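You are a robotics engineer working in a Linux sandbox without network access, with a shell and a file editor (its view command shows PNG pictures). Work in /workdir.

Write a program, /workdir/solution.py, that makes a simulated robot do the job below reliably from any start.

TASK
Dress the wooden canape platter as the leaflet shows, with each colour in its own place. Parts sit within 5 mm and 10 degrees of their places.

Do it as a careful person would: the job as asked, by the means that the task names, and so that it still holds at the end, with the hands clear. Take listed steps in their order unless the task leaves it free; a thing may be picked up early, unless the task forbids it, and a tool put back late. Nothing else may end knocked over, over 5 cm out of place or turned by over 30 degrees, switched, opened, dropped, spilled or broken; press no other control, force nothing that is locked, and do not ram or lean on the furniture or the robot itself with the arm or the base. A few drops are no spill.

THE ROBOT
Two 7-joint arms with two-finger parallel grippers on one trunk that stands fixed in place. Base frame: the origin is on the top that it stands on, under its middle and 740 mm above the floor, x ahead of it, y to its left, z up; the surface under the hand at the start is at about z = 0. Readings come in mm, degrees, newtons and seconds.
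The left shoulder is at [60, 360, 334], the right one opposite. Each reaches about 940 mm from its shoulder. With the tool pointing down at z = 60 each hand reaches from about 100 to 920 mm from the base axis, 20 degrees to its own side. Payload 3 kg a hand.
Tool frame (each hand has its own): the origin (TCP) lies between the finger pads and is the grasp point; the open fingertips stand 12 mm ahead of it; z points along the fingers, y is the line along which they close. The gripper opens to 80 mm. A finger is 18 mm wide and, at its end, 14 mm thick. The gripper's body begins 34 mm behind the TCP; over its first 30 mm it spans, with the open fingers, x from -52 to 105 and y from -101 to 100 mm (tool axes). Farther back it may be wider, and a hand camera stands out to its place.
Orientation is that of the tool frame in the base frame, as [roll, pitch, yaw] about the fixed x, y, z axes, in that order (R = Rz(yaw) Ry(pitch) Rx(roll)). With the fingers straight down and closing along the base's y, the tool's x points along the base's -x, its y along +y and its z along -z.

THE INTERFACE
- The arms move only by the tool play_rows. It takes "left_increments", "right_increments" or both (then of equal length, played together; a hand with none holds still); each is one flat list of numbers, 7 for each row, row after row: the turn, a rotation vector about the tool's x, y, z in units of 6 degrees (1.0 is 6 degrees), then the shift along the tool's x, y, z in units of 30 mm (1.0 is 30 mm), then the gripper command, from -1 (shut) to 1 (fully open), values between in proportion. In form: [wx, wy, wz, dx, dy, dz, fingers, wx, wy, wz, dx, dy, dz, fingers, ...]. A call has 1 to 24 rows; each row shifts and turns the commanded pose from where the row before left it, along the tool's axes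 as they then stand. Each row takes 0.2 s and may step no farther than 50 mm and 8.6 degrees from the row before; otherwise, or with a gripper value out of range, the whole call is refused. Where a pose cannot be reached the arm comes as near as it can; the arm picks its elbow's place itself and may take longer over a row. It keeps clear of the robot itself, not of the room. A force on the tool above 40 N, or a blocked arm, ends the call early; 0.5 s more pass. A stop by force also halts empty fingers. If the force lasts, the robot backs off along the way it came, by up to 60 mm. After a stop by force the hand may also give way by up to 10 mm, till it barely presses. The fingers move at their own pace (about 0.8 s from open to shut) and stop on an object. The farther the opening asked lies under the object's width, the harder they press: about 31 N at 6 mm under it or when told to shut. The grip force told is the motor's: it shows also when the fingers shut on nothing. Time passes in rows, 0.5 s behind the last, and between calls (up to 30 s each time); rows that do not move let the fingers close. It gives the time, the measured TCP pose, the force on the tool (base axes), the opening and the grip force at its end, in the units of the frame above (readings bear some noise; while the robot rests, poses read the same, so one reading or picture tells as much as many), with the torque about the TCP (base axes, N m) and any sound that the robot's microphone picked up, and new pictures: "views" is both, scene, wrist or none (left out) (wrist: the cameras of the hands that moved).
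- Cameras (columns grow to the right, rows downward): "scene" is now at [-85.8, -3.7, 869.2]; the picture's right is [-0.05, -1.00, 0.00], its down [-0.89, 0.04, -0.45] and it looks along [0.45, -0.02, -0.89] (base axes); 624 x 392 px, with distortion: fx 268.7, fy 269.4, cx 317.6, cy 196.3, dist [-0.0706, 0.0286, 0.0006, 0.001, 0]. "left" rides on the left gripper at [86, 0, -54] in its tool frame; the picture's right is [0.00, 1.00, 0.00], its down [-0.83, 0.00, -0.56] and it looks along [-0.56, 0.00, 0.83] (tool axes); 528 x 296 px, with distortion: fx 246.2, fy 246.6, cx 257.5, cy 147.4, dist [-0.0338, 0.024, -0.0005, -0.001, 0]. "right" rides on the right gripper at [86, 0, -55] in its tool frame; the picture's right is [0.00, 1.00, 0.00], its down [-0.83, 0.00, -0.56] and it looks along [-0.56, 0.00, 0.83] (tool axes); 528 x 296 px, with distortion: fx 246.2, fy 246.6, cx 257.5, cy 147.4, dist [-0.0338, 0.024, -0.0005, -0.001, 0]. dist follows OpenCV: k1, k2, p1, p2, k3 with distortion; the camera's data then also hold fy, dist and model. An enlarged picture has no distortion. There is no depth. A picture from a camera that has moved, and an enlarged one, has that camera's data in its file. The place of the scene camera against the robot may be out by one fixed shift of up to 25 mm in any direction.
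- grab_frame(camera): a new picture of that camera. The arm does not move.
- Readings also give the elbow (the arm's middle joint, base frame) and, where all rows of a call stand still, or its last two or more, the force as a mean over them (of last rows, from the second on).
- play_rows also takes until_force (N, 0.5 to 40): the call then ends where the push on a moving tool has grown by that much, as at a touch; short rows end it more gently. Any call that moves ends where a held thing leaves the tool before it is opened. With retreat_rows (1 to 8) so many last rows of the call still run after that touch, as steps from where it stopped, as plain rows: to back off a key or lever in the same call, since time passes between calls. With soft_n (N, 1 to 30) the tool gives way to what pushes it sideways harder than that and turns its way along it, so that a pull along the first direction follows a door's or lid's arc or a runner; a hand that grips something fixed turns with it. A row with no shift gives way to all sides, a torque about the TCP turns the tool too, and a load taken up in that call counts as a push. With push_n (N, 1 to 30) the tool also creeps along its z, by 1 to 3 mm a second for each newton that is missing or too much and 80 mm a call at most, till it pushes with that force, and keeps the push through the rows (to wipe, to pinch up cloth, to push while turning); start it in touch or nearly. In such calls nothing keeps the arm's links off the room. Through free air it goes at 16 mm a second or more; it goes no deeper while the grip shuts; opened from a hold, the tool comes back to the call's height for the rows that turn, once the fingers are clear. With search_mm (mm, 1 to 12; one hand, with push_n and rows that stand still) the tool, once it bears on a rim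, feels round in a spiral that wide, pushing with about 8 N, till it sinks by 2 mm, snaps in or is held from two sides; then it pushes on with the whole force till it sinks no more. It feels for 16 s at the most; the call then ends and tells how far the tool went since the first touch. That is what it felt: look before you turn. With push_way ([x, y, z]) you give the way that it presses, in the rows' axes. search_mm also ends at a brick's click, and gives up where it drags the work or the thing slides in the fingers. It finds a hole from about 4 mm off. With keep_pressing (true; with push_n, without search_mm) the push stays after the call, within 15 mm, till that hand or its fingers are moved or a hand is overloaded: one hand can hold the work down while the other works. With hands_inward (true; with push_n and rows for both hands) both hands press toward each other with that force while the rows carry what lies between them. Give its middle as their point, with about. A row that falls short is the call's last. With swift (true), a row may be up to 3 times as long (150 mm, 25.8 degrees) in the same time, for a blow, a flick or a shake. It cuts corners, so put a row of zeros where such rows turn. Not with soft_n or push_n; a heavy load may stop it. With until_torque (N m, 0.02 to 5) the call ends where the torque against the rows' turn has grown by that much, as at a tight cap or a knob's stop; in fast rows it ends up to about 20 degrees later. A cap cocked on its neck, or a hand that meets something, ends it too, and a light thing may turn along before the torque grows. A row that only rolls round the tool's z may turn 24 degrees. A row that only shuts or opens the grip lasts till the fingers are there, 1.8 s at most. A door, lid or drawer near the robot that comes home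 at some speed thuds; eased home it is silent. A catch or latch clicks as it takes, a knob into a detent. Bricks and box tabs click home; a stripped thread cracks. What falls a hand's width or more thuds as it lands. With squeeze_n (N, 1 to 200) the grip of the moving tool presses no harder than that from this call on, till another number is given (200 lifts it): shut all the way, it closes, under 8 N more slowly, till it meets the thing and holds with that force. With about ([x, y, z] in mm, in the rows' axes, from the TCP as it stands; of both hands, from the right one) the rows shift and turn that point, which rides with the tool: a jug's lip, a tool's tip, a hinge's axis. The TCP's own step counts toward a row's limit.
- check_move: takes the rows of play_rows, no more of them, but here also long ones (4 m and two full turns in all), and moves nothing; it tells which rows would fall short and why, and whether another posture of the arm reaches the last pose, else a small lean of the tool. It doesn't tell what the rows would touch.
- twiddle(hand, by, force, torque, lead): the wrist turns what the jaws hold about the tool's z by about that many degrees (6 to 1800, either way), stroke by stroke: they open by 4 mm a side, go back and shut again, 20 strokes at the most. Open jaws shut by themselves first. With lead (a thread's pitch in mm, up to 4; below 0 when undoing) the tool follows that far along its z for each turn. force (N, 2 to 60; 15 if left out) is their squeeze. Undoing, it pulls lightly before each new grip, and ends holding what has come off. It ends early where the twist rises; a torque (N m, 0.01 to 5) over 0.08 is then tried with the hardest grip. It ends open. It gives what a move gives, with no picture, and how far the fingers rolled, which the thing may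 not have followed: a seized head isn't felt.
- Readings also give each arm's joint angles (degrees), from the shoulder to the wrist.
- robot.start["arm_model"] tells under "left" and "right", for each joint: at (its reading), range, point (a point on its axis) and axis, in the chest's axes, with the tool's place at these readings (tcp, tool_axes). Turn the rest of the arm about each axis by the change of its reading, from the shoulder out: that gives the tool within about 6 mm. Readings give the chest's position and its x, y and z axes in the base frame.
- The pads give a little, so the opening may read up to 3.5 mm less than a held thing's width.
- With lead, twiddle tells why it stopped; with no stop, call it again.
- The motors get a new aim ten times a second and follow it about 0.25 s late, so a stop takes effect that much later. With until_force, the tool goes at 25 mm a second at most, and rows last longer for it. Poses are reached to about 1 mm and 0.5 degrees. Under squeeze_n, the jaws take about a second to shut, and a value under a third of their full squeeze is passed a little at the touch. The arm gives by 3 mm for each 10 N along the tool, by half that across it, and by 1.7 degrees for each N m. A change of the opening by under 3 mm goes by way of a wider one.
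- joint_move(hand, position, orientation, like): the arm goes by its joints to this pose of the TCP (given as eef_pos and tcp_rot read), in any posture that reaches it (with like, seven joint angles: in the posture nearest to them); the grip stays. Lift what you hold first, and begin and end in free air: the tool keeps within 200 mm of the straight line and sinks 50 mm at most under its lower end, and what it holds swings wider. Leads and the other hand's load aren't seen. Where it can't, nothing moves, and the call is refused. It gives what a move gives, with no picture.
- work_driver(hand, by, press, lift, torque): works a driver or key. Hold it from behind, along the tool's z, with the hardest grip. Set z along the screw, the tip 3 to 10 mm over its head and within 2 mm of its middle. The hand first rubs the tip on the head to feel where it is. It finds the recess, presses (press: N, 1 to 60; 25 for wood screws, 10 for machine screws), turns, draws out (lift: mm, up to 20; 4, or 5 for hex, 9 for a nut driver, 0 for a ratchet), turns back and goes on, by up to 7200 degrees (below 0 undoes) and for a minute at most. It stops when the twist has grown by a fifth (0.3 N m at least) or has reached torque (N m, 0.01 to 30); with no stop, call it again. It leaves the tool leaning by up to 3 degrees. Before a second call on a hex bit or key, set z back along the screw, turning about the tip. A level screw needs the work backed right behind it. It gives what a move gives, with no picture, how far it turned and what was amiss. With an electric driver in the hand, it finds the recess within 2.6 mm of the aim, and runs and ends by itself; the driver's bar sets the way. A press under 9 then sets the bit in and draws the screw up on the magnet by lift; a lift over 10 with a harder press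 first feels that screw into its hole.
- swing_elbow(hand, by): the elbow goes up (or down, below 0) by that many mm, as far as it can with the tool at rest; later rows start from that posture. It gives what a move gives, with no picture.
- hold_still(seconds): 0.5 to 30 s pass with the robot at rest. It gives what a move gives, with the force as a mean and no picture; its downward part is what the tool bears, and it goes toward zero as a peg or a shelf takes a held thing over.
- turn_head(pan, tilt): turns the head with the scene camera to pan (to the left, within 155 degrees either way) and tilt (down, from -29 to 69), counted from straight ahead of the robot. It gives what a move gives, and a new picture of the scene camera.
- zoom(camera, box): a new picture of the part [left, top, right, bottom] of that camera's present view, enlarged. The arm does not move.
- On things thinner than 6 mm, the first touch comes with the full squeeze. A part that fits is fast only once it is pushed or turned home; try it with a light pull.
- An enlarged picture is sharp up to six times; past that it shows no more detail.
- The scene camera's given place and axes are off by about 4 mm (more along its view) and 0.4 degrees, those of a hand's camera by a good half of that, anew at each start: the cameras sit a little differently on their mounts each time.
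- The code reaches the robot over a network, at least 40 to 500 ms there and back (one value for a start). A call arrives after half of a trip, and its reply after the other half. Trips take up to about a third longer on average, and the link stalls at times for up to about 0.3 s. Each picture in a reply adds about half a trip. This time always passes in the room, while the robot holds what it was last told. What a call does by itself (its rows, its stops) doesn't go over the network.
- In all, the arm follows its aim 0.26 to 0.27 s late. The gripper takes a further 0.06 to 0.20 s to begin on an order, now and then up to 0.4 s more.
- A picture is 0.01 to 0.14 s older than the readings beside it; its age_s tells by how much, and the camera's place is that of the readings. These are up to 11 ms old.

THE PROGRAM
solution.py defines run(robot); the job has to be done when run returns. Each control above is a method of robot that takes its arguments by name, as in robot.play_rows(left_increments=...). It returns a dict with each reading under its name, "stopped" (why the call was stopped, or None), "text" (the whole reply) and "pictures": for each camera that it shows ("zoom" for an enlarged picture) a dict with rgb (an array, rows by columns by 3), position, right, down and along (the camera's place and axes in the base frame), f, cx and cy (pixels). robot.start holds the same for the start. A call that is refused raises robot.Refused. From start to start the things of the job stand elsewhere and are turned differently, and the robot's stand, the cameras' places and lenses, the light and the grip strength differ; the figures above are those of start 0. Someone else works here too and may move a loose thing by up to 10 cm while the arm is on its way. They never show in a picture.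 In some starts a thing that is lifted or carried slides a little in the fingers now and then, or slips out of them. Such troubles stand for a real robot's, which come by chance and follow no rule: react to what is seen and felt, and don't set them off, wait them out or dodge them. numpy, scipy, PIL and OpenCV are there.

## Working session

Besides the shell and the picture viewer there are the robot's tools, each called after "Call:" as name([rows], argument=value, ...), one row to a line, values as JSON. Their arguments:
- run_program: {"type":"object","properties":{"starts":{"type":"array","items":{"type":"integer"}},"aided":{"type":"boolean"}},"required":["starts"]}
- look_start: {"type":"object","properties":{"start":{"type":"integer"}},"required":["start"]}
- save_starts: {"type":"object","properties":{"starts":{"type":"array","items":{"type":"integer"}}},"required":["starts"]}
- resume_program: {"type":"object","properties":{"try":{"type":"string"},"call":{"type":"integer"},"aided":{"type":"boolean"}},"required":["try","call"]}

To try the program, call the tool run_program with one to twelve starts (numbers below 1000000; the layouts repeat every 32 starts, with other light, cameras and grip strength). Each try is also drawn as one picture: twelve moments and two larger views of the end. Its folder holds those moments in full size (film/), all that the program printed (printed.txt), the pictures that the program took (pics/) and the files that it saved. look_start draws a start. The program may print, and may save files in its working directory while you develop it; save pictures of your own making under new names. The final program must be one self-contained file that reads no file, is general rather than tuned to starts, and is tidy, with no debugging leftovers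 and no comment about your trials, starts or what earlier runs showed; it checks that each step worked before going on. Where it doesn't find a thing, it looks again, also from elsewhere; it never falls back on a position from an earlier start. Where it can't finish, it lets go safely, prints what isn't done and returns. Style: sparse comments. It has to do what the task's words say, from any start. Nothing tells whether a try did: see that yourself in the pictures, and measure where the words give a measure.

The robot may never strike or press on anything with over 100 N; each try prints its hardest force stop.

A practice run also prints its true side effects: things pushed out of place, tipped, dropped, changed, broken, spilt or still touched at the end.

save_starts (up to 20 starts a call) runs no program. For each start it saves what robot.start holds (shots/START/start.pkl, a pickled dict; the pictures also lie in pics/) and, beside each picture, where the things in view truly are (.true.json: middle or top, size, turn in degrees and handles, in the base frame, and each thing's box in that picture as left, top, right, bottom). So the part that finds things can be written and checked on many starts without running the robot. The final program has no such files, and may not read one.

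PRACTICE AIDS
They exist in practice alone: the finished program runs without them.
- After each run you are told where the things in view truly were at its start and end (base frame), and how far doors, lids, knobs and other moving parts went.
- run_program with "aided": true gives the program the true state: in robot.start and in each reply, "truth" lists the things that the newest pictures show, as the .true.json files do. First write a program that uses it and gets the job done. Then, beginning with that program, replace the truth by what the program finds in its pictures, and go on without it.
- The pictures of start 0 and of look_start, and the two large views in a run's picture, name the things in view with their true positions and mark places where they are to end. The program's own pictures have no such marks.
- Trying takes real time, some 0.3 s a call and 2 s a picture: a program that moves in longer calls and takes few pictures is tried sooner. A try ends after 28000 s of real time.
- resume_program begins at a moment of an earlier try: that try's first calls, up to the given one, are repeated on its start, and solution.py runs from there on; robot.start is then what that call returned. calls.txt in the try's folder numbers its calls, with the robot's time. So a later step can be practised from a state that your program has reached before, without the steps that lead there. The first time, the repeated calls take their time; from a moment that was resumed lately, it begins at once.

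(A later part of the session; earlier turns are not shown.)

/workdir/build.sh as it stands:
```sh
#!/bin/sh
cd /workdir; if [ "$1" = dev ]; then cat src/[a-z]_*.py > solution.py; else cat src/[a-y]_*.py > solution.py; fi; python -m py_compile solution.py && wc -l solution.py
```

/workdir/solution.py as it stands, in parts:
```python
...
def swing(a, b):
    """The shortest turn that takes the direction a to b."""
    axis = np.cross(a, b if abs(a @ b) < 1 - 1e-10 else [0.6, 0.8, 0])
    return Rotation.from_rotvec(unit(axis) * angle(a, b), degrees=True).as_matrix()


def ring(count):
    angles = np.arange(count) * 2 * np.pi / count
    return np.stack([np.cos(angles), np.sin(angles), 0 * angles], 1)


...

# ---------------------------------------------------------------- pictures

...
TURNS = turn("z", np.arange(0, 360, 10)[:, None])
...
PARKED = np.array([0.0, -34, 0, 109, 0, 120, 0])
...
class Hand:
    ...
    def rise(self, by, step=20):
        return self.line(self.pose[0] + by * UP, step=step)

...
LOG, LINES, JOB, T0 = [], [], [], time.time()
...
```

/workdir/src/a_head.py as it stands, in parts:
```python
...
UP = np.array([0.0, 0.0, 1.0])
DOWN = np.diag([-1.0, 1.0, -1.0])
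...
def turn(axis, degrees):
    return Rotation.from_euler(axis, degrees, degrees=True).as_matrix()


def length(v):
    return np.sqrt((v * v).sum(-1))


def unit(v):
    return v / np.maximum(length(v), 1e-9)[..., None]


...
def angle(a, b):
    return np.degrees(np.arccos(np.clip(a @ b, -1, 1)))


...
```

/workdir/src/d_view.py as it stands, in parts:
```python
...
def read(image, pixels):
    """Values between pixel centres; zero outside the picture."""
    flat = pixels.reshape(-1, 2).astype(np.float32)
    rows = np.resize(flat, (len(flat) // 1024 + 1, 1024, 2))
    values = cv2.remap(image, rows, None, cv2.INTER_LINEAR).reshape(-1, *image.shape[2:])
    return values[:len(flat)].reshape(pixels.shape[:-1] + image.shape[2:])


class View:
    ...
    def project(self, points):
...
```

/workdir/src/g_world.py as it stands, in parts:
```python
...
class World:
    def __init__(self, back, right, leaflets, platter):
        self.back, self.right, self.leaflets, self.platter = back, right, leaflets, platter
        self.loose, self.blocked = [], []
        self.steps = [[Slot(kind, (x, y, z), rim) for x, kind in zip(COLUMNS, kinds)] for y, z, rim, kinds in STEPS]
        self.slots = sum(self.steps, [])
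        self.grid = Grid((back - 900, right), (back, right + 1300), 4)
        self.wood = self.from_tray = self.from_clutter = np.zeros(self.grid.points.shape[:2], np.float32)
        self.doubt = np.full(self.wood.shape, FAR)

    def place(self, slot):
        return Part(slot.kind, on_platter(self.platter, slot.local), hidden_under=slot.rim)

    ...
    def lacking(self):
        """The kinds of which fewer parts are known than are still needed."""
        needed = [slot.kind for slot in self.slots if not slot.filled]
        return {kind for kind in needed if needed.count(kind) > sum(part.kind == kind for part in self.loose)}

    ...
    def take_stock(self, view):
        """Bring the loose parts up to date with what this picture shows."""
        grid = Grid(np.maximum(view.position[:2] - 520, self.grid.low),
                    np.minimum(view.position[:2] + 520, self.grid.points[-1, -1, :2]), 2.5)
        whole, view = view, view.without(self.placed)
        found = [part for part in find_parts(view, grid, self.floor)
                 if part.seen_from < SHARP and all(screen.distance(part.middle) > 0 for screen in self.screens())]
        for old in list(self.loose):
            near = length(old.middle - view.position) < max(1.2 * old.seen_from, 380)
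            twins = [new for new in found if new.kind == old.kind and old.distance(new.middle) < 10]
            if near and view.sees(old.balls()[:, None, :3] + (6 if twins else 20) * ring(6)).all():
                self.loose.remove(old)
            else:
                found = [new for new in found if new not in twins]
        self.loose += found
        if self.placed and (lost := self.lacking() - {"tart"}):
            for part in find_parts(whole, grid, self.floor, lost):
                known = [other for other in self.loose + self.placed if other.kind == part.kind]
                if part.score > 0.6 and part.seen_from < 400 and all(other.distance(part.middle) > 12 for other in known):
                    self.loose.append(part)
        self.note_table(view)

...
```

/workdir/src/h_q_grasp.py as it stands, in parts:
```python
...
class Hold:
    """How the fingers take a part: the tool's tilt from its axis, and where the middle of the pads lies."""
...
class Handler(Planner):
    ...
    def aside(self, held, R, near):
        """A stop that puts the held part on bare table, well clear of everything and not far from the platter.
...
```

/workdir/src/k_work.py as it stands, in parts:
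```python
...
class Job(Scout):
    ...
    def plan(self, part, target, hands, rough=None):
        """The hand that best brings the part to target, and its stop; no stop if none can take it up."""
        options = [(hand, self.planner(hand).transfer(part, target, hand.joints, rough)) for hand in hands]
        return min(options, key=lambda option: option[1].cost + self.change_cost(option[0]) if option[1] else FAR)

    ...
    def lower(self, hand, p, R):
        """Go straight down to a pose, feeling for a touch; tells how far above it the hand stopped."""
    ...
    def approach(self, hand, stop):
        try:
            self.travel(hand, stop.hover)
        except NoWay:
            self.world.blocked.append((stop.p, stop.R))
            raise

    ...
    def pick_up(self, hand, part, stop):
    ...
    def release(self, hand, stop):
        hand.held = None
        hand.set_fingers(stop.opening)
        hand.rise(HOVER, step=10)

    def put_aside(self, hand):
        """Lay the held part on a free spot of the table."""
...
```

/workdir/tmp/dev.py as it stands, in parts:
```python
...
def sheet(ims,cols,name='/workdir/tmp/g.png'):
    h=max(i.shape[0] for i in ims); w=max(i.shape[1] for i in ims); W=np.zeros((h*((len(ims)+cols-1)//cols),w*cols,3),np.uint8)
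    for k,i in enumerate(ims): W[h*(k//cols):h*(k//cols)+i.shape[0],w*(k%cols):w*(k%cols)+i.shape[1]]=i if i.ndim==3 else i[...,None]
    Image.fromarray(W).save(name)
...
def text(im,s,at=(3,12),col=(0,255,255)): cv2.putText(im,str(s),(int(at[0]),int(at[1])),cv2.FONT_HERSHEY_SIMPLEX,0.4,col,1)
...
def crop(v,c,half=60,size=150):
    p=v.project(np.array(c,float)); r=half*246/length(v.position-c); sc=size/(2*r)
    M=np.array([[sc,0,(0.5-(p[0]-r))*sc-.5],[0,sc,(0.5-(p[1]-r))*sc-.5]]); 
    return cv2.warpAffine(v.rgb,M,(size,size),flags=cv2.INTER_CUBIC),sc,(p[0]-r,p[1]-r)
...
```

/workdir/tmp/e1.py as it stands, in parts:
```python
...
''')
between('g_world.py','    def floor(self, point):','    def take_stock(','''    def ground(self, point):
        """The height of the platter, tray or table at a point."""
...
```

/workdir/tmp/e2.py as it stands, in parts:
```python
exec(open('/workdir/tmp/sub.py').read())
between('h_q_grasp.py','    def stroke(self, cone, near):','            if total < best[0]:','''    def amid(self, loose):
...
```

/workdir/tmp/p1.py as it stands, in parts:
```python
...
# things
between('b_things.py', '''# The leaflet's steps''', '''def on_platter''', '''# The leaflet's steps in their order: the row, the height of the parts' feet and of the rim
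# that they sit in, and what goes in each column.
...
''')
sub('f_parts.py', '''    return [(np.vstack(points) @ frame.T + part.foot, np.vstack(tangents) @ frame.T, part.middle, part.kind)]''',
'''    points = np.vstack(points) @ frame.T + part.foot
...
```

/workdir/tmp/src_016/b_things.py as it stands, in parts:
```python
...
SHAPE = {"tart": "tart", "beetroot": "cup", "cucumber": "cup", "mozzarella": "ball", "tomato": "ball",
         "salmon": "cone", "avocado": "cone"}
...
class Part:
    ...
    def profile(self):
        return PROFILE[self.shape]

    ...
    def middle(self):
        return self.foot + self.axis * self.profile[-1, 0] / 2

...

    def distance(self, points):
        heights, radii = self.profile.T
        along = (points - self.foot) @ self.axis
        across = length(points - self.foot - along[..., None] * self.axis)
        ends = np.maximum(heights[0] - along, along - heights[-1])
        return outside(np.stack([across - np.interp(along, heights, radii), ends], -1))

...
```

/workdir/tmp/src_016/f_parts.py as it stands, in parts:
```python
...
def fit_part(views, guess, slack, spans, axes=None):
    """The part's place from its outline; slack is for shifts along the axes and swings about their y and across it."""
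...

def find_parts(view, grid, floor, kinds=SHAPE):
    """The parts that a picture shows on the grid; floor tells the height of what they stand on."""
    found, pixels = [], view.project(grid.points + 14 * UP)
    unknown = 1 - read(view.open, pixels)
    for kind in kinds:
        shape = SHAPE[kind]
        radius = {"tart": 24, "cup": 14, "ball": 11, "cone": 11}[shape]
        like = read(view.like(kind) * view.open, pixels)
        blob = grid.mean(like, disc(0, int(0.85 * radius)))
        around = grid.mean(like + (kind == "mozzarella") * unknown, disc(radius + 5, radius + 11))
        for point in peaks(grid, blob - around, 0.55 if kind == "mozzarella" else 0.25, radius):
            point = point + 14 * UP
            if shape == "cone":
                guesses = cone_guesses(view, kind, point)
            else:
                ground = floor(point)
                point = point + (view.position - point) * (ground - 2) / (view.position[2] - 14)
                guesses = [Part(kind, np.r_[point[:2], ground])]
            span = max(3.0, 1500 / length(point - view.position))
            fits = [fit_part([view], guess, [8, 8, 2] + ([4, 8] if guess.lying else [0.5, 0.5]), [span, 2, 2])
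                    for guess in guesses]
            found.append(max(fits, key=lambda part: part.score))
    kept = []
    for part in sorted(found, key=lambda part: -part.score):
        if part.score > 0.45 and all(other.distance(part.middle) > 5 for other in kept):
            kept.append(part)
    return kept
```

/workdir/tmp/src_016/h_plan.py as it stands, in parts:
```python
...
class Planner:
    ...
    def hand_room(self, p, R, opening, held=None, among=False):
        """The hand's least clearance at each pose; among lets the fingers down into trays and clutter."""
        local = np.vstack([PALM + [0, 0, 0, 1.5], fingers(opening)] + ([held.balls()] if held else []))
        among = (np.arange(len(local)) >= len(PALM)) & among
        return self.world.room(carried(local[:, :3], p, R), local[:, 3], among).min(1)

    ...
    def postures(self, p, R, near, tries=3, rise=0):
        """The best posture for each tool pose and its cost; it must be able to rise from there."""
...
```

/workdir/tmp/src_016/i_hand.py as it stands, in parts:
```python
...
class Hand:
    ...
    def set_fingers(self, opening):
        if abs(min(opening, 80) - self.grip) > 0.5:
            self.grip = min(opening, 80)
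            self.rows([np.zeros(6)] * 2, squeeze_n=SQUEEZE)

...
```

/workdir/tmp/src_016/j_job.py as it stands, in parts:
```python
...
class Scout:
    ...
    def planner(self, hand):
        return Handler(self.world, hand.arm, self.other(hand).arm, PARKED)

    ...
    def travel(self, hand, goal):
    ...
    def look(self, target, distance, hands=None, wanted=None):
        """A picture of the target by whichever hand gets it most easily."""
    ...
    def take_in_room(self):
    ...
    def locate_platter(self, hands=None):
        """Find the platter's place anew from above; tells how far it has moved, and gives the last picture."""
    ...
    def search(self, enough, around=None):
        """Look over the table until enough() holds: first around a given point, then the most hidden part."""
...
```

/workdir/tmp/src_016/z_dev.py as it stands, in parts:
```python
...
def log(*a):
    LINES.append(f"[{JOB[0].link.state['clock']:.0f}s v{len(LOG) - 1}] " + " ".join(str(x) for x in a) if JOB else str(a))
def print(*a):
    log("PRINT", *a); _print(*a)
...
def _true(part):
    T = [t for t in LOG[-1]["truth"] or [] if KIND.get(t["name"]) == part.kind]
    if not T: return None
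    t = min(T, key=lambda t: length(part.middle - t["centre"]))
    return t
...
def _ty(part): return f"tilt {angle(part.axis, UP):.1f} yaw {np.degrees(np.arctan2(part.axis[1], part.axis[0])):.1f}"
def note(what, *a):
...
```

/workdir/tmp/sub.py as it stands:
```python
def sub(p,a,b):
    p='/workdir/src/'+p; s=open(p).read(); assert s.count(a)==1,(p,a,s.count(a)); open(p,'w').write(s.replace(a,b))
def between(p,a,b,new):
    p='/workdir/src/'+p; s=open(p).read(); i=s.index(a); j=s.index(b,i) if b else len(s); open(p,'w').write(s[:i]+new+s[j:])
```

```bash
cd /workdir; cat > tmp/x_cones.py <<'E'

def _cones(self):
    self.take_in_room(); self.locate_platter([[hand] for hand in self.hands]); world = self.world
    self.search(lambda: not world.lacking()); note("stock", world)
    for slot in world.slots[:12]: slot.filled = True
    self.inspect = lambda: 0; self.take_in_room = lambda: 0; lp = self.locate_platter
    self.locate_platter = lambda hands=None: (0, None) if hands else lp()
    _dress(self)

def _around(self, part, hand, n=4):
    for k in range(n):
        pl = self.planner(hand); out = []
        for _ in range(3):
            yaw = 90 * k + 20 + 30 * _; R = turn("z", yaw) @ turn("y", 0 if k % 2 else 25) @ DOWN
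            p = part.middle + 65 * UP if k % 2 else part.middle - R @ hand.mount[0] - R @ hand.mount[1][:, 2] * 250
            q, c = pl.postures(p[None], R[None], hand.joints, 12)
            if np.isfinite(c[0]) and pl.hand_room(p[None], R[None], 80)[0] > 5:
                with suppress(NoWay):
                    self.travel(hand, q[0]); hand.set_fingers(60); v = hand.view()
                    note("hover", fit_part([v], part, [4, 4, 1, 1, 6], [12, 6, 3, 2]), v); break

def _turn_over(self, part, tilt, height, lean, lift=0):
    world = self.world
    opts = [(self.planner(h).pick_up(part, Hold(0, tilt, height), h.joints), h) for h in self.hands]
    stop, hand = min((o for o in opts if o[0]), key=lambda o: o[0].cost)
    self.pick_up(hand, part, stop)
    R = turn("y", lean) @ DOWN; held = hand.held
    if lift: hand.held = Part(held.kind, held.foot - lift * R[2], held.axis)
    stop = self.planner(hand).aside(hand.held, R, hand.joints); hand.held = held
    self.approach(hand, stop); self.lower(hand, stop.p - 2 * UP, stop.R); load = hand.load
    self.release(hand, stop); v = hand.view(); t = _true(load); log("turned", load.kind, _ty(load), t and (t["centre"], t["tilt"], t["yaw"]))
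    return hand, load, t

def _flips(self):
    self.take_in_room(); world = self.world; self.leave = lambda: 0
    self.search(lambda: not world.lacking())
    def room(c):
        w = copy(world); w.loose = [p for p in world.loose if p is not c]
        return w.room(c.middle[None], 0, floor=False)[0] - 0.5 * max(0, 230 - c.middle[0])
    for kind in ("beetroot", "cucumber", "tart"):
      try:
        part = max((p for p in world.loose if p.kind == kind), key=room)
        view = self.look(part.middle, 250); world.take_stock(view); part = min(world.loose, key=lambda p: length(p.middle - part.middle))
        if kind != "tart":
            hand, load, t = _turn_over(self, part, 45, 20, -40)
            axis = unit(load.axis * [1, 1, 0]); part = Part(kind, np.array(t["centre"]) - 10.5 * axis, axis); world.loose.append(part)
            _around(self, part, hand)
            part = fit_part([self.look(part.middle, 200, [hand])], part, [4, 4, 1, 1, 10], [12, 6, 3, 2]); world.loose[-1] = part
            hand, load, t = _turn_over(self, part, 138, 10.5, -40)
        else:
            hand, load, t = _turn_over(self, part, -30, 17, 100, 45)
        part = Part(kind, np.r_[t["centre"][:2], part.profile[-1, 0] + 0.3], -UP); world.loose.append(part)
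        _around(self, part, hand)
        for _ in range(2):
            if t["tilt"] < 20: break
            hand, stop = self.plan(part, world.place(world.slots[0]), self.hands); note("plan", hand.name, stop.cost, stop.R[:, 2] * 100, stop.direct)
            self.pick_up(hand, part, stop); v = hand.view(); t = _true(hand.load); log("lifted", t and t["tilt"], hand.opening)
            self.put_aside(hand); part = world.loose[-1]; v = hand.view(); t = _true(part); log("righted", _ty(part), part.middle, t and (t["centre"], t["tilt"]))
            axis = unit(part.axis * [1, 1, 0]); part = world.loose[-1] = Part(kind, np.array(t["centre"]) - 10.5 * axis, axis)
      except Exception as e:
        log(traceback.format_exc()[-300:])
        for hand in self.hands:
            if hand.held: self.put_aside(hand)

_dress = Job.dress
def _switch(self):
    c = [t["centre"] for t in self.link.state["truth"] if "platter" in t["name"]]
    (_flips if c and any(length(np.array(c[0][:2]) - k) < 3 for k in FLIP) else _cones)(self)
Job.dress = _switch
E
python - <<'E'
import json,glob
for s in (29,2,11,25):
    for f in glob.glob(f'/workdir/shots/{s}/pics/*scene*.true.json'):
        j=json.load(open(f)); j=j if isinstance(j,list) else j.get('things',j)
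        print(s,[t['centre'] for t in j if 'platter' in t['name']])
E
```

```text
29 [[380.0, -11.0, 24.0]]
2 [[390.0, -100.0, 24.0]]
11 [[381.0, 10.0, 24.0]]
25 [[412.0, 12.0, 24.0]]
```

```bash
cd /workdir; ./build.sh dev; (echo 'FLIP=[(380,-11),(390,-100)]'; cat tmp/x_cones.py) >> solution.py; python -m py_compile solution.py
```

```text
1810 solution.py
```

Call:
run_program(starts=[29,2,3,10,23], aided=true)

```text
start 29: the program ran to its end; ended at 394 s after 182 calls; force stops 0; side effects: none; picture: runs/021_start29/film.png
truly, at the start (base frame, mm): canape platter middle [380.0, -11.0, 24.0], turned -90.0 degrees; tart shell middle [217.0, 138.0, 8.0], turned -89.0 degrees; beetroot cup middle [215.0, 10.0, 11.0], turned -15.0 degrees; mozzarella pearl middle [186.0, -275.0, 11.0], turned -71.0 degrees; salmon cone middle [563.0, 375.0, 11.0], turned 85.0 degrees; tart shell middle [122.0, 182.0, 8.0], turned 63.0 degrees; cucumber cup middle [218.0, -108.0, 11.0], turned 62.0 degrees; cherry tomato middle [415.0, -420.0, 11.0], turned 91.0 degrees; avocado cone middle [307.0, 393.0, 15.0], turned 132.0 degrees; tart shell middle [263.0, 245.0, 12.0], turned -78.0 degrees; beetroot cup middle [139.0, -121.0, 11.0], turned 80.0 degrees; mozzarella pearl middle [632.0, -264.0, 11.0], turned -37.0 degrees; avocado cone middle [413.0, 391.0, 16.0], turned 150.0 degrees; tart shell middle [268.0, 326.0, 12.0], turned 175.0 degrees; cucumber cup middle [488.0, -52.0, 11.0], turned 108.0 degrees; cherry tomato middle [493.0, -387.0, 11.0], turned 12.0 degrees
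truly, at the end (base frame, mm): canape platter middle [380.0, -11.0, 24.0], turned -90.0 degrees; tart shell middle [231.0, 35.0, 8.0], turned -89.0 degrees; beetroot cup middle [213.0, -16.0, 11.0], turned -103.0 degrees; mozzarella pearl middle [186.0, -275.0, 11.0], turned -71.0 degrees; salmon cone middle [563.0, 375.0, 11.0], turned 85.0 degrees; tart shell middle [122.0, 182.0, 8.0], turned 63.0 degrees; cucumber cup middle [225.0, -100.0, 15.0], turned -30.0 degrees; cherry tomato middle [415.0, -420.0, 11.0], turned 91.0 degrees; avocado cone middle [307.0, 393.0, 15.0], turned 132.0 degrees; tart shell middle [263.0, 245.0, 12.0], turned -78.0 degrees; beetroot cup middle [139.0, -121.0, 11.0], turned 80.0 degrees; mozzarella pearl middle [632.0, -264.0, 11.0], turned -37.0 degrees; avocado cone middle [413.0, 391.0, 16.0], turned 150.0 degrees; tart shell middle [268.0, 326.0, 12.0], turned 175.0 degrees; cucumber cup middle [488.0, -52.0, 11.0], turned 108.0 degrees; cherry tomato middle [493.0, -387.0, 11.0], turned 12.0 degrees
Not done: the platter lacks tart, tart, tart, tart, beetroot, cucumber, beetroot, cucumber, mozzarella, tomato, mozzarella, tomato, salmon, avocado, avocado, salmon.

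start 2: the program ran to its end; ended at 226 s after 108 calls; force stops 0; side effects: none; picture: runs/021_start2/film.png
truly, at the start (base frame, mm): canape platter middle [390.0, -100.0, 24.0], turned -90.0 degrees; tart shell middle [326.0, 145.0, 12.0], turned -34.0 degrees; beetroot cup middle [580.0, -372.0, 11.0], turned 58.0 degrees; mozzarella pearl middle [175.0, -177.0, 11.0], turned 156.0 degrees; salmon cone middle [505.0, 47.0, 11.0], turned 90.0 degrees; tart shell middle [166.0, -70.0, 8.0], turned 113.0 degrees; cucumber cup middle [492.0, -508.0, 11.0], turned -53.0 degrees; cherry tomato middle [509.0, -103.0, 11.0], turned -2.0 degrees; avocado cone middle [365.0, 318.0, 11.0], turned -23.0 degrees; tart shell middle [614.0, 182.0, 8.0], turned 171.0 degrees; beetroot cup middle [258.0, -106.0, 11.0], turned -17.0 degrees; mozzarella pearl middle [300.0, -495.0, 11.0], turned 33.0 degrees; avocado cone middle [505.0, -45.0, 11.0], turned 95.0 degrees; tart shell middle [511.0, 267.0, 8.0], turned 93.0 degrees; cucumber cup middle [529.0, -183.0, 11.0], turned -131.0 degrees; cherry tomato middle [545.0, -234.0, 11.0], turned -95.0 degrees
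truly, at the end (base frame, mm): canape platter middle [390.0, -100.0, 24.0], turned -90.0 degrees; tart shell middle [326.0, 145.0, 12.0], turned -34.0 degrees; beetroot cup middle [580.0, -372.0, 11.0], turned 58.0 degrees; mozzarella pearl middle [175.0, -177.0, 11.0], turned 156.0 degrees; salmon cone middle [505.0, 47.0, 11.0], turned 90.0 degrees; tart shell middle [244.0, -158.0, 8.0], turned 33.0 degrees; cucumber cup middle [235.0, -24.0, 15.0], turned -150.0 degrees; cherry tomato middle [509.0, -103.0, 11.0], turned -2.0 degrees; avocado cone middle [365.0, 318.0, 11.0], turned -23.0 degrees; tart shell middle [614.0, 182.0, 8.0], turned 171.0 degrees; beetroot cup middle [256.0, -55.0, 14.0], turned 168.0 degrees; mozzarella pearl middle [300.0, -495.0, 11.0], turned 33.0 degrees; avocado cone middle [505.0, -45.0, 11.0], turned 95.0 degrees; tart shell middle [511.0, 267.0, 8.0], turned 93.0 degrees; cucumber cup middle [529.0, -183.0, 11.0], turned -131.0 degrees; cherry tomato middle [545.0, -234.0, 11.0], turned -95.0 degrees
Not done: the platter lacks tart, tart, tart, tart, beetroot, cucumber, beetroot, cucumber, mozzarella, tomato, mozzarella, tomato, salmon, avocado, avocado, salmon.

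start 3: the program ran to its end; ended at 802 s after 226 calls; force stops 0; side effects: none; picture: runs/021_start3/film.png
truly, at the start (base frame, mm): canape platter middle [390.0, 50.0, 24.0], turned -90.0 degrees; tart shell middle [414.0, 452.0, 8.0], turned -90.0 degrees; beetroot cup middle [165.0, 11.0, 11.0], turned 123.0 degrees; mozzarella pearl middle [212.0, -67.0, 11.0], turned 106.0 degrees; salmon cone middle [612.0, 326.0, 11.0], turned 10.0 degrees; tart shell middle [121.0, 118.0, 8.0], turned 1.0 degrees; cucumber cup middle [454.0, -364.0, 11.0], turned 100.0 degrees; cherry tomato middle [222.0, -337.0, 11.0], turned 7.0 degrees; avocado cone middle [277.0, 158.0, 11.0], turned -116.0 degrees; tart shell middle [357.0, 363.0, 12.0], turned 124.0 degrees; beetroot cup middle [285.0, 58.0, 11.0], turned 103.0 degrees; mozzarella pearl middle [385.0, -363.0, 11.0], turned -76.0 degrees; avocado cone middle [507.0, 414.0, 11.0], turned 56.0 degrees; tart shell middle [212.0, 81.0, 8.0], turned 79.0 degrees; cucumber cup middle [280.0, -90.0, 11.0], turned 23.0 degrees; cherry tomato middle [228.0, 20.0, 11.0], turned 36.0 degrees
truly, at the end (base frame, mm): canape platter middle [390.0, 50.0, 24.0], turned -90.0 degrees; tart shell middle [414.0, 452.0, 8.0], turned -90.0 degrees; beetroot cup middle [165.0, 11.0, 11.0], turned 123.0 degrees; mozzarella pearl middle [212.0, -67.0, 11.0], turned 106.0 degrees; salmon cone middle [433.0, 158.0, 67.0], turned -141.0 degrees; tart shell middle [121.0, 118.0, 8.0], turned 1.0 degrees; cucumber cup middle [454.0, -364.0, 11.0], turned 100.0 degrees; cherry tomato middle [222.0, -337.0, 11.0], turned 7.0 degrees; avocado cone middle [434.0, 85.0, 67.0], turned -149.0 degrees; tart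 shell middle [357.0, 363.0, 12.0], turned 124.0 degrees; beetroot cup middle [285.0, 58.0, 11.0], turned 103.0 degrees; mozzarella pearl middle [385.0, -363.0, 11.0], turned -76.0 degrees; avocado cone middle [434.0, 14.0, 67.0], turned -105.0 degrees; tart shell middle [212.0, 81.0, 8.0], turned 79.0 degrees; cucumber cup middle [280.0, -90.0, 11.0], turned 23.0 degrees; cherry tomato middle [228.0, 20.0, 11.0], turned 36.0 degrees
The platter is dressed.

start 10: the program ran to its end; ended at 515 s after 160 calls; force stops 0; side effects: none; picture: runs/021_start10/film.png
truly, at the start (base frame, mm): canape platter middle [386.0, 7.0, 24.0], turned -90.0 degrees; tart shell middle [247.0, 95.0, 8.0], turned -123.0 degrees; beetroot cup middle [283.0, -307.0, 15.0], turned 41.0 degrees; mozzarella pearl middle [372.0, -431.0, 11.0], turned -28.0 degrees; salmon cone middle [648.0, 280.0, 11.0], turned 134.0 degrees; tart shell middle [149.0, 215.0, 8.0], turned 29.0 degrees; cucumber cup middle [253.0, -104.0, 11.0], turned -98.0 degrees; cherry tomato middle [185.0, -202.0, 11.0], turned 15.0 degrees; avocado cone middle [550.0, 382.0, 11.0], turned 163.0 degrees; tart shell middle [437.0, 373.0, 8.0], turned -2.0 degrees; beetroot cup middle [239.0, 4.0, 11.0], turned -158.0 degrees; mozzarella pearl middle [368.0, -374.0, 11.0], turned 23.0 degrees; avocado cone middle [547.0, 180.0, 11.0], turned -46.0 degrees; tart shell middle [515.0, 67.0, 8.0], turned -98.0 degrees; cucumber cup middle [335.0, -203.0, 15.0], turned 40.0 degrees; cherry tomato middle [458.0, -415.0, 11.0], turned 82.0 degrees
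truly, at the end (base frame, mm): canape platter middle [386.0, 7.0, 24.0], turned -90.0 degrees; tart shell middle [247.0, 95.0, 8.0], turned -123.0 degrees; beetroot cup middle [283.0, -307.0, 15.0], turned 41.0 degrees; mozzarella pearl middle [372.0, -431.0, 11.0], turned -28.0 degrees; salmon cone middle [429.0, -101.0, 67.0], turned -173.0 degrees; tart shell middle [149.0, 215.0, 8.0], turned 29.0 degrees; cucumber cup middle [253.0, -104.0, 11.0], turned -98.0 degrees; cherry tomato middle [185.0, -202.0, 11.0], turned 15.0 degrees; avocado cone middle [430.0, 44.0, 67.0], turned -131.0 degrees; tart shell middle [437.0, 373.0, 8.0], turned -2.0 degrees; beetroot cup middle [239.0, 4.0, 11.0], turned -158.0 degrees; mozzarella pearl middle [368.0, -374.0, 11.0], turned 23.0 degrees; avocado cone middle [430.0, -29.0, 67.0], turned -133.0 degrees; tart shell middle [515.0, 67.0, 8.0], turned -98.0 degrees; cucumber cup middle [335.0, -203.0, 15.0], turned 40.0 degrees; cherry tomato middle [458.0, -415.0, 11.0], turned 82.0 degrees
The platter is dressed.

start 23: the program ran to its end; ended at 630 s after 195 calls; force stops 0; side effects: none; picture: runs/021_start23/film.png
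truly, at the start (base frame, mm): canape platter middle [378.0, -94.0, 24.0], turned -96.0 degrees; tart shell middle [114.0, 34.0, 8.0], turned 73.0 degrees; beetroot cup middle [462.0, -512.0, 11.0], turned 71.0 degrees; mozzarella pearl middle [186.0, -214.0, 11.0], turned 0.0 degrees; salmon cone middle [667.0, 221.0, 11.0], turned -155.0 degrees; tart shell middle [175.0, -82.0, 8.0], turned 7.0 degrees; cucumber cup middle [562.0, -448.0, 11.0], turned -59.0 degrees; cherry tomato middle [102.0, -250.0, 11.0], turned 104.0 degrees; avocado cone middle [479.0, 222.0, 11.0], turned -97.0 degrees; tart shell middle [151.0, 245.0, 8.0], turned 102.0 degrees; beetroot cup middle [256.0, -80.0, 11.0], turned 167.0 degrees; mozzarella pearl middle [307.0, -510.0, 11.0], turned 123.0 degrees; avocado cone middle [342.0, 297.0, 16.0], turned -158.0 degrees; tart shell middle [513.0, -52.0, 8.0], turned 98.0 degrees; cucumber cup middle [513.0, -122.0, 11.0], turned 129.0 degrees; cherry tomato middle [249.0, -175.0, 11.0], turned -174.0 degrees
truly, at the end (base frame, mm): canape platter middle [378.0, -94.0, 24.0], turned -96.0 degrees; tart shell middle [114.0, 34.0, 8.0], turned 73.0 degrees; beetroot cup middle [462.0, -512.0, 11.0], turned 71.0 degrees; mozzarella pearl middle [186.0, -214.0, 11.0], turned 0.0 degrees; salmon cone middle [433.0, 8.0, 67.0], turned -112.0 degrees; tart shell middle [175.0, -82.0, 8.0], turned 7.0 degrees; cucumber cup middle [562.0, -448.0, 11.0], turned -59.0 degrees; cherry tomato middle [102.0, -250.0, 11.0], turned 104.0 degrees; avocado cone middle [425.0, -64.0, 67.0], turned -47.0 degrees; tart shell middle [151.0, 245.0, 8.0], turned 102.0 degrees; beetroot cup middle [256.0, -80.0, 11.0], turned 167.0 degrees; mozzarella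 pearl middle [307.0, -510.0, 11.0], turned 123.0 degrees; avocado cone middle [418.0, -135.0, 67.0], turned -121.0 degrees; tart shell middle [513.0, -52.0, 8.0], turned 98.0 degrees; cucumber cup middle [513.0, -122.0, 11.0], turned 129.0 degrees; cherry tomato middle [249.0, -175.0, 11.0], turned -174.0 degrees
The platter is dressed.
```

```bash
cd /workdir; for s in 3 10 23; do echo == $s; python tmp/an.py 021_start$s | cut -c1-150; done
```

```text
== 3
v3 platter [388.8 49.8 -90.3] [0.8 0.8] 2.714599392488512
v6 plan salmon left [495.8 -64.2 12.2] None
v6 stroke right 0.6116322145372176 [497 -44.6 38.1] [0 0 -100] [2.4 39.9 0]
v6 lowered [0.5 -0.2 3.7] True
v7 stroke right 0.20851679534916084 [492 -5.5 37.6] [0 0 -100] [24 -1.5 0]
v7 lowered [-0.3 1.1 3.9] True
v8 stroke right 0.258664076240046 [507.5 -6.8 37.1] [0 0 -100] [23.2 -6.1 0]
v8 lowered [-0.8 -0 5.1] True
v9 stroke right 0.25006533109175005 [528.2 -14.1 36.7] [0 0 -100] [-16.5 -36.4 0]
v9 lowered [0 0.5 5.4] True
v10 stroke right 0.26515009185368565 [506.9 -46.8 36.5] [0 0 -100] [21.8 -10.1 0]
v10 lowered [0.6 0.5 5.4] True
v11 stroke right 1.9151183422277325 [526.5 -57.1 37.7] [19.7 -14 -97] [-19.3 13.7 -2.9]
v11 lowered [-0.2 0.6 4.8] True
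v12 stroke right 0.5080103516706728 [507.3 -47.1 36.5] [0 0 -100] [21.6 -10.6 0]
v12 lowered [0.3 0.5 5.5] True
v14 plan salmon right [513.7 -73.6 12.5] ((26.6), False, ([26, 16, -95]), 58)
v15 aside [620.7 -370.6 20.4]
v15 lowered [-0.6 -0 4.1] True
v16 plan salmon left [611.8 323.8 11.9] ((17.0), False, ([-5, -1, -100]), 46)
v17 aside [652.5 398 17.8]
v33 PRINT The platter is dressed.
v33 real 1035 cpu 424 MB 134
== 10
v7 plan avocado left [546.8 181.2 11.9] ((40.6), True_, ([44, 53, -73]), 52)
v7 stroke left 0.5935228953169756 [532.3 168.1 38.4] [0 0 -100] [-29.6 -26.9 0]
v7 lowered [0.5 -0.4 3.9] True
v10 aside [640.9 358.6 19.8]
v26 PRINT The platter is dressed.
v26 real 736 cpu 291 MB 134
== 23
v8 plan avocado right [478.2 222.7 10.3] ((37.3), True_, ([45, -23, -86]), 52)
v8 stroke left 2.930442566095061 [458.7 225.4 37.4] [-3.7 -23.9 -97] [3.7 23.4 -2.9]
v8 lowered [-0.3 0.8 5.4] True
v9 stroke left 0.5765306704147718 [462 239.9 37] [0 0 -100] [-16.9 6.1 0]
v9 lowered [0.4 0.5 5.2] True
v12 aside [206 11.1 23.8]
v13 plan salmon right [533.5 44.1 11.2] ((26.7), False, ([21, -17, -96]), 73)
v14 aside [616.3 -516.7 19.5]
v25 held avocado right [416.4 -134.3 132.5] tilt 0.6 yaw 145.2 s 0.42 err [-0.6 -0.3 2.5] T 7 yaw -121.0 | sh [1 -0 0.9] prior err [0.2 -1.1 2] open 3
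v30 PRINT The platter is dressed.
v30 real 847 cpu 350 MB 133
```

```bash
cd /workdir; for s in 29 2; do echo == $s; python tmp/an.py 021_start$s 0 999 all | grep -v "^v[0-9]* shut" | cut -c1-130; done
```

```text
== 29
v6 hover beetroot left [214.9 10.2 10] tilt 0.0 s 1.00 err [-0.1 0.2 -1] T 0 
v6 lowered [-0.7 0.8 -0] False
v6 lowered [-1.2 0.5 1.9] True
v7 turned beetroot tilt 79.3 yaw -59.5 ([217.0, -15.0, 14.0], 90, 30.0)
v8 hover beetroot left [218 -15.9 13.9] tilt 90.0 s 0.97 err [1 -0.9 -0.1] T 90 
v9 hover beetroot left [217.7 -15 13] tilt 89.9 s 1.00 err [0.7 -0 -1] T 90 
v10 hover beetroot left [217.2 -14.7 13.9] tilt 90.0 s 1.00 err [0.2 0.3 -0.1] T 90 
v11 hover beetroot left [217.4 -16 12.8] tilt 89.8 s 1.00 err [0.4 -1 -1.2] T 90 
v13 hover beetroot right [217.6 -15.4 13.1] tilt 89.3 s 0.97 err [0.6 -0.4 -0.9] T 90 
v13 lowered [2 -1.7 0.1] False
v13 lowered [0.9 -0.3 0.9] True
v14 turned beetroot tilt 163.2 yaw 61.0 ([213.0, -16.0, 11.0], 180, 74.0)
v15 hover beetroot right [213.8 -16.5 10.5] tilt 178.6 s 0.87 err [0.8 -0.5 -0.5] T 180 
v16 hover beetroot right [213.4 -15.8 10.2] tilt 177.2 s 0.73 err [0.4 0.2 -0.8] T 180 
v17 hover beetroot right [212.5 -16 10.8] tilt 177.7 s 1.00 err [-0.5 0 -0.2] T 180 
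v18 hover beetroot right [213 -16.5 10.5] tilt 178.4 s 0.80 err [0 -0.5 -0.5] T 180 
v18 plan right 16.006144758080556 [-51.4 -53.7 -66.9] False
v19 hover beetroot right [213.2 -16.2 10.8] tilt 179.9 s 1.00 err [0.2 -0.2 -0.2] T 180 
v19 lowered [-0 -0.3 1.1] False
v20 lifted 180 29.0
v20 aside [215.6 -9.8 19.1]
v20 lowered [0.8 -0.3 2.1] True
v21 righted tilt 98.9 yaw -119.4 [212.9 -16.4 16] ([219.0, -17.0, 14.0], 90)
v21 plan left 16.100320502716453 [36 65 -66.9] False
v22 hover beetroot left [218.1 -17.3 13.1] tilt 90.3 s 0.93 err [-0.9 -0.3 -0.9] T 90 
v22 lowered [-0.4 0.3 0.2] False
v23 lifted 90 28.0
v23 aside [213.6 -18.6 16.6]
v23 lowered [0.5 0.1 1.9] True
v24 righted tilt 12.1 yaw 120.0 [212.5 -15.9 13.5] ([213.0, -16.0, 11.0], 0)
v26 hover cucumber left [217.8 -107.8 11.7] tilt 0.1 s 1.00 err [-0.2 0.2 0.7] T 0 
v26 lowered [0.6 -1 0.3] False
v26 lowered [0 0.4 1.2] True
v27 turned cucumber tilt 79.1 yaw 60.2 ([225.0, -100.0, 15.0], 90, -30.0)
v28 hover cucumber left [225.6 -100 14.7] tilt 89.6 s 1.00 err [0.6 -0 -0.3] T 90 
v29 hover cucumber left [225.2 -100.5 15.2] tilt 90.3 s 0.97 err [0.2 -0.5 0.2] T 90 
v30 hover cucumber left [224.6 -98.6 14.8] tilt 90.1 s 1.00 err [-0.4 1.4 -0.2] T 90 
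v31 hover cucumber left [224.8 -99.6 14.6] tilt 89.7 s 1.00 err [-0.2 0.4 -0.4] T 90 
v32 0)
                    ~~~~~~~~~~^^^^^^^^^^^^^^^^^^^^^^^^^^^^
  File "solution.py", line 1836, in _turn_over
    stop, hand = min((o for o in opts if o[0]), key=lambda o: o[0].cost)
                 ~~~^^^^^^^^^^^^^^^^^^^^^^^^^^^^^^^^^^^^^^^^^^^^^^^^^^^^
ValueError: min() iterable argument is empty

v34 hover tart left [216.5 139.2 6.8] tilt 0.1 s 0.68 err [-0.5 1.2 -1.2] T 0 
v34 lowered [-0.3 -0.1 -0] False
v34 ^^^^^^^^^^^^^^^^^^
  File "solution.py", line 1840, in _turn_over
    stop = self.planner(hand).aside(hand.held, R, hand.joints); hand.held = held
  File "solution.py", line 1196, in aside
    raise Trouble("there is no free spot on the table")
<run_path>.Trouble: there is no free spot on the table

v34 aside [230.9 35.7 16.2]
v34 lowered [-0.1 0 4.7] True
v34 PRINT Not done: the platter lacks tart, tart, tart, tart, beetroot, cucumber, beetroot, cucumber, mozzarella, tomato, mozzarel
v34 real 462 cpu 51 MB 140
== 2
v6 hover beetroot right [258.3 -105.6 9.5] tilt 0.0 s 1.00 err [0.3 0.4 -1.5] T 0 
v6 lowered [-0.6 -0.3 0.1] False
v6 lowered [0.8 -1.2 1.8] True
v7 turned beetroot tilt 79.0 yaw 70.0 ([241.0, -105.0, 15.0], 90, 160.0)
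v8 hover beetroot right [240.2 -104.8 14.6] tilt 89.4 s 0.83 err [-0.8 0.2 -0.4] T 90 
v9 hover beetroot right [241 -105 15] tilt 90.0 s 0.00 err [-14 -50 0] T 90 
v10 hover beetroot right [241 -105 15] tilt 90.0 s 0.00 err [-14 -50 0] T 90 
v11 hover beetroot right [241 -105 15] tilt 90.0 s 0.00 err [-14 -50 0] T 90 
v12 0)
                    ~~~~~~~~~~^^^^^^^^^^^^^^^^^^^^^^^^^^^^
  File "solution.py", line 1836, in _turn_over
    stop, hand = min((o for o in opts if o[0]), key=lambda o: o[0].cost)
                 ~~~^^^^^^^^^^^^^^^^^^^^^^^^^^^^^^^^^^^^^^^^^^^^^^^^^^^^
ValueError: min() iterable argument is empty

v14 hover cucumber right [491.6 -508.6 13.2] tilt 0.0 s 1.00 err [-0.4 -0.6 2.2] T 0 
v14 lowered [0.1 -0.5 0.2] False
v14 lowered [0.2 -0.8 1] True
v15 turned cucumber tilt 79.4 yaw 120.3 ([235.0, -24.0, 15.0], 90, -150.0)
v16 hover cucumber right [234.8 -24.3 15.1] tilt 90.0 s 1.00 err [-0.2 -0.3 0.1] T 90 
v17 hover cucumber right [235.2 -25.3 14.4] tilt 90.1 s 0.93 err [0.2 -1.3 -0.6] T 90 
v18 hover cucumber right [236.6 -23.9 15] tilt 90.0 s 1.00 err [1.6 0.1 0] T 90 
v19 hover cucumber right [234.9 -23.4 15.1] tilt 89.9 s 1.00 err [-0.1 0.6 0.1] T 90 
v20 0)
                    ~~~~~~~~~~^^^^^^^^^^^^^^^^^^^^^^^^^^^^
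  File "solution.py", line 1836, in _turn_over
    stop, hand = min((o for o in opts if o[0]), key=lambda o: o[0].cost)
                 ~~~^^^^^^^^^^^^^^^^^^^^^^^^^^^^^^^^^^^^^^^^^^^^^^^^^^^^
ValueError: min() iterable argument is empty

v22 hover tart left [164.5 -70.1 7.1] tilt 0.1 s 0.69 err [-1.5 -0.1 -0.9] T 0 
v22 lowered [-0.9 0.3 0.4] False
v22 ^^^^^^^^^^^^^^^^^^
  File "solution.py", line 1840, in _turn_over
    stop = self.planner(hand).aside(hand.held, R, hand.joints); hand.held = held
  File "solution.py", line 1196, in aside
    raise Trouble("there is no free spot on the table")
<run_path>.Trouble: there is no free spot on the table

v22 aside [242.5 -156 16.2]
v22 lowered [1 -1.2 5.1] True
v22 PRINT Not done: the platter lacks tart, tart, tart, tart, beetroot, cucumber, beetroot, cucumber, mozzarella, tomato, mozzarel
v22 real 276 cpu 36 MB 136
```

```bash
cd /workdir; cat > tmp/c1.py <<'E'
exec(open('/workdir/tmp/dev.py').read())
ims=[]
for run,idx in (('021_start29',[6,8,9,10,11,12,13,15,16,17,18,19,22,26,28,29,30,31]),('021_start2',[6,8,14,16,17,18,19])):
    o,V,w=load(run,idx)
    for i,v in zip(idx,V):
        N=v.e['notes'] or prev; prev=N; what,kind,foot,axis=N[0]; p=Part(kind,foot,axis)
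        im,sc,off=crop(v,p.middle,26,200); q=(v.project(p.foot+21*p.axis)+.5-off)*sc; cv2.circle(im,(int(q[0]),int(q[1])),2,(0,255,255),-1)
        text(im,f'{i} t{angle(axis,UP):.0f} c{unit(v.position-p.middle)@axis:.2f} d{length(v.position-p.middle):.0f}'); ims.append(im)
sheet(ims,7)
E
python tmp/c1.py
```

```text
(no output)
```

View /workdir/tmp/g.png

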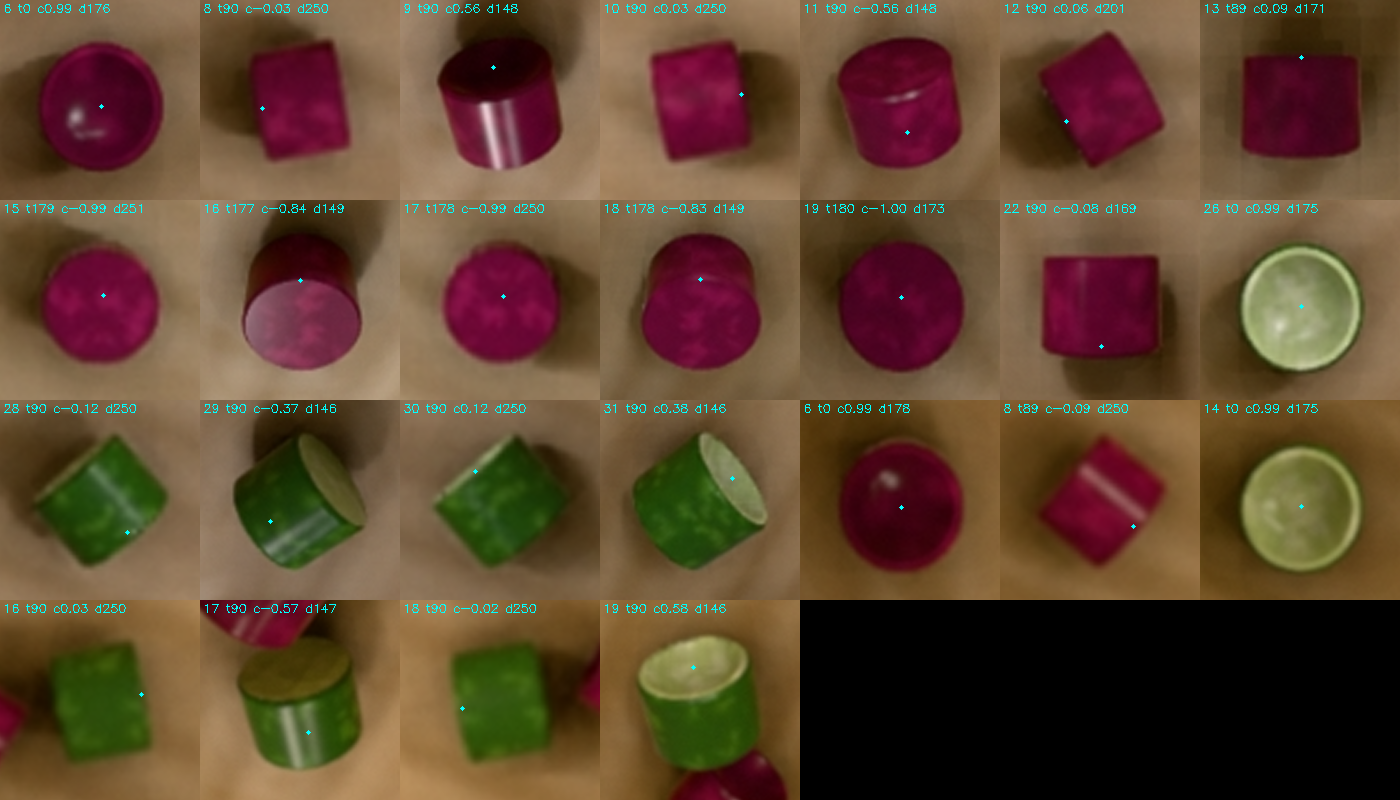

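```bash
cd /workdir; cat > tmp/e3.py <<'E'
exec(open('/workdir/tmp/sub.py').read())
between('f_parts.py','def find_parts(view, grid, floor, kinds=SHAPE):','    found, pixels','''def fallen_guesses(part):
    """How else a cup or tart may rest where it seems to stand."""
    if part.shape == "tart":
        return [part.reversed()]
    centre = part.foot + part.width / 2 * UP
    return [Part(part.kind, centre - axis * part.profile[-1, 0] / 2, axis) for axis in ring(12)[:6] if part.shape == "cup"]


def find_parts(view, grid, floor, tumbled, kinds=SHAPE):
    """The parts that a picture shows on the grid.

    floor tells the height of what they stand on; parts of the kinds in tumbled may have fallen over.
    """
''')
between('f_parts.py','            fits = [fit_part([view], guess, [8, 8, 2] + ([4, 8]','    kept = []','''            others = fallen_guesses(guesses[0]) if kind in tumbled else []
            fits = [fit_part([view], guess, [8, 8, 2] + ([4, 8] if abs(guess.axis[2]) < 0.8 else [0.5, 0.5]), [span, 2, 2])
                    for guess in guesses + others]
            found.append(max(fits, key=lambda part: part.score - 0.1 * (part.lying and shape != "cone")))
''')
sub('b_things.py','''    def distance(self, points):
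        heights, radii = self.profile.T''','''    def reversed(self):
        return replace(self, foot=2 * self.middle - self.foot, axis=-self.axis)

    def distance(self, points):
        heights, radii = self.profile.T''')
sub('g_world.py','self.loose, self.blocked = [], []','self.loose, self.blocked, self.tumbled = [], [], set()')
sub('g_world.py','find_parts(view, grid, self.floor)','find_parts(view, grid, self.floor, self.tumbled)')
sub('g_world.py','find_parts(whole, grid, self.floor, lost)','find_parts(whole, grid, self.floor, self.tumbled, lost)')
sub('g_world.py','''        for old in list(self.loose):
''','''        for old in [part for part in self.loose if part.shape == "cup" and part.lying]:  # its outline hides which end is open
            found = [new.reversed() if new.kind == old.kind and new.lying and new.axis @ old.axis < 0 else new for new in found]
        for old in list(self.loose):
''')
E
python tmp/e3.py; cat > tmp/x_flip.py <<'E'

ZOOMS = []
def _zoom(self, hand, part, view, label):
    c = view.project(part.middle + 10 * UP); r = 20 * view.focal[0] / length(view.position - part.middle)
    z = self.link.robot.zoom(camera=hand.name, box=[int(c[0] - r), int(c[1] - r), int(c[0] + r), int(c[1] + r)])["pictures"]["zoom"]
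    t = _true(part); ZOOMS.append(dict(pic=z, foot=part.foot, axis=part.axis, kind=part.kind, tilt=t and t["tilt"], view=len(LOG) - 1, tool=view.tool))
    pickle.dump(ZOOMS, open("zooms.pkl", "wb"))

def _refind(self, part, zoom=False):
    view = self.look(part.middle, 250); self.world.take_stock(view)
    part = min((p for p in self.world.loose if p.kind == part.kind), key=lambda p: length(p.middle - part.middle))
    note("hover", part, view)
    if zoom and abs(part.axis[2]) > 0.8: _zoom(self, next(h for h in self.hands if h.name == LOG[-1]["hand"]), part, view, "")
    return part

def _flips(self):
    self.take_in_room(); world = self.world; self.leave = lambda: 0
    self.search(lambda: not world.lacking())
    def room(c):
        w = copy(world); w.loose = [p for p in world.loose if p is not c]
        return w.room(c.middle[None], 0, floor=False)[0] - 0.5 * max(0, 230 - c.middle[0])
    target = world.place(world.slots[0])
    def right(part):
        hand, stop = self.plan(part, target, self.hands); note("plan", hand.name, stop.cost, stop.R[:, 2] * 100, stop.direct)
        self.pick_up(hand, part, stop)
        if part.shape == "tart": hand.view(); t = _true(hand.load); log("lifted", t and t["tilt"], hand.opening)
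        self.put_aside(hand); return _refind(self, world.loose[-1], True)
    for kind in ("beetroot", "cucumber", "tart"):
      try:
        world.tumbled.add(kind)
        part = _refind(self, max((p for p in world.loose if p.kind == kind), key=room), kind != "tart")
        if kind != "tart":
            world.loose.remove(part); part = part.reversed(); world.loose.append(part)
            for _ in range(4):
                part = right(part)
                if not part.lying: break
            for _ in range(2):
                self.travel(next(h for h in self.hands if not h.parked), PARKED) if _ else 0
                v = self.look(part.middle + [0, 0, 0], 200, [self.hands[_]]); _zoom(self, self.hands[_], part, v, "")
        else:
            opts = [(self.planner(h).pick_up(part, Hold(0, 42, 19), h.joints), h) for h in self.hands]
            stop, hand = min((o for o in opts if o[0]), key=lambda o: o[0].cost)
            self.pick_up(hand, part, stop); pl = self.planner(hand)
            p = pl.aside(hand.held, swing(hand.held.axis, UP), hand.joints).p * [1, 1, 0] + 125 * UP
            R = TURNS @ turn("y", -92) @ DOWN; P = np.tile(p, (36, 1))
            q, c = pl.postures(P, R, hand.joints, 8); c[pl.hand_room(P, R, 60) < 3] = np.inf; log("drop", c.min(), p)
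            self.travel(hand, q[c.argmin()]); load = hand.load; hand.held = None; hand.set_fingers(70); hand.rise(40)
            load = Part(kind, load.foot * [1, 1, 0]); part = _refind(self, load)
            _around(self, part, hand)
            for _ in range(3):
                if part.lying: part = right(part)
      except Exception as e:
        log(traceback.format_exc()[-300:])
        for hand in self.hands:
            if hand.held: self.put_aside(hand)
Job.dress = _flips
E
./build.sh dev; sed -n '/^def _around/,/^def _turn_over/p' tmp/x_cones.py | head -n -1 >> solution.py; cat tmp/x_flip.py >> solution.py; python -m py_compile solution.py
```

```text
1827 solution.py
```

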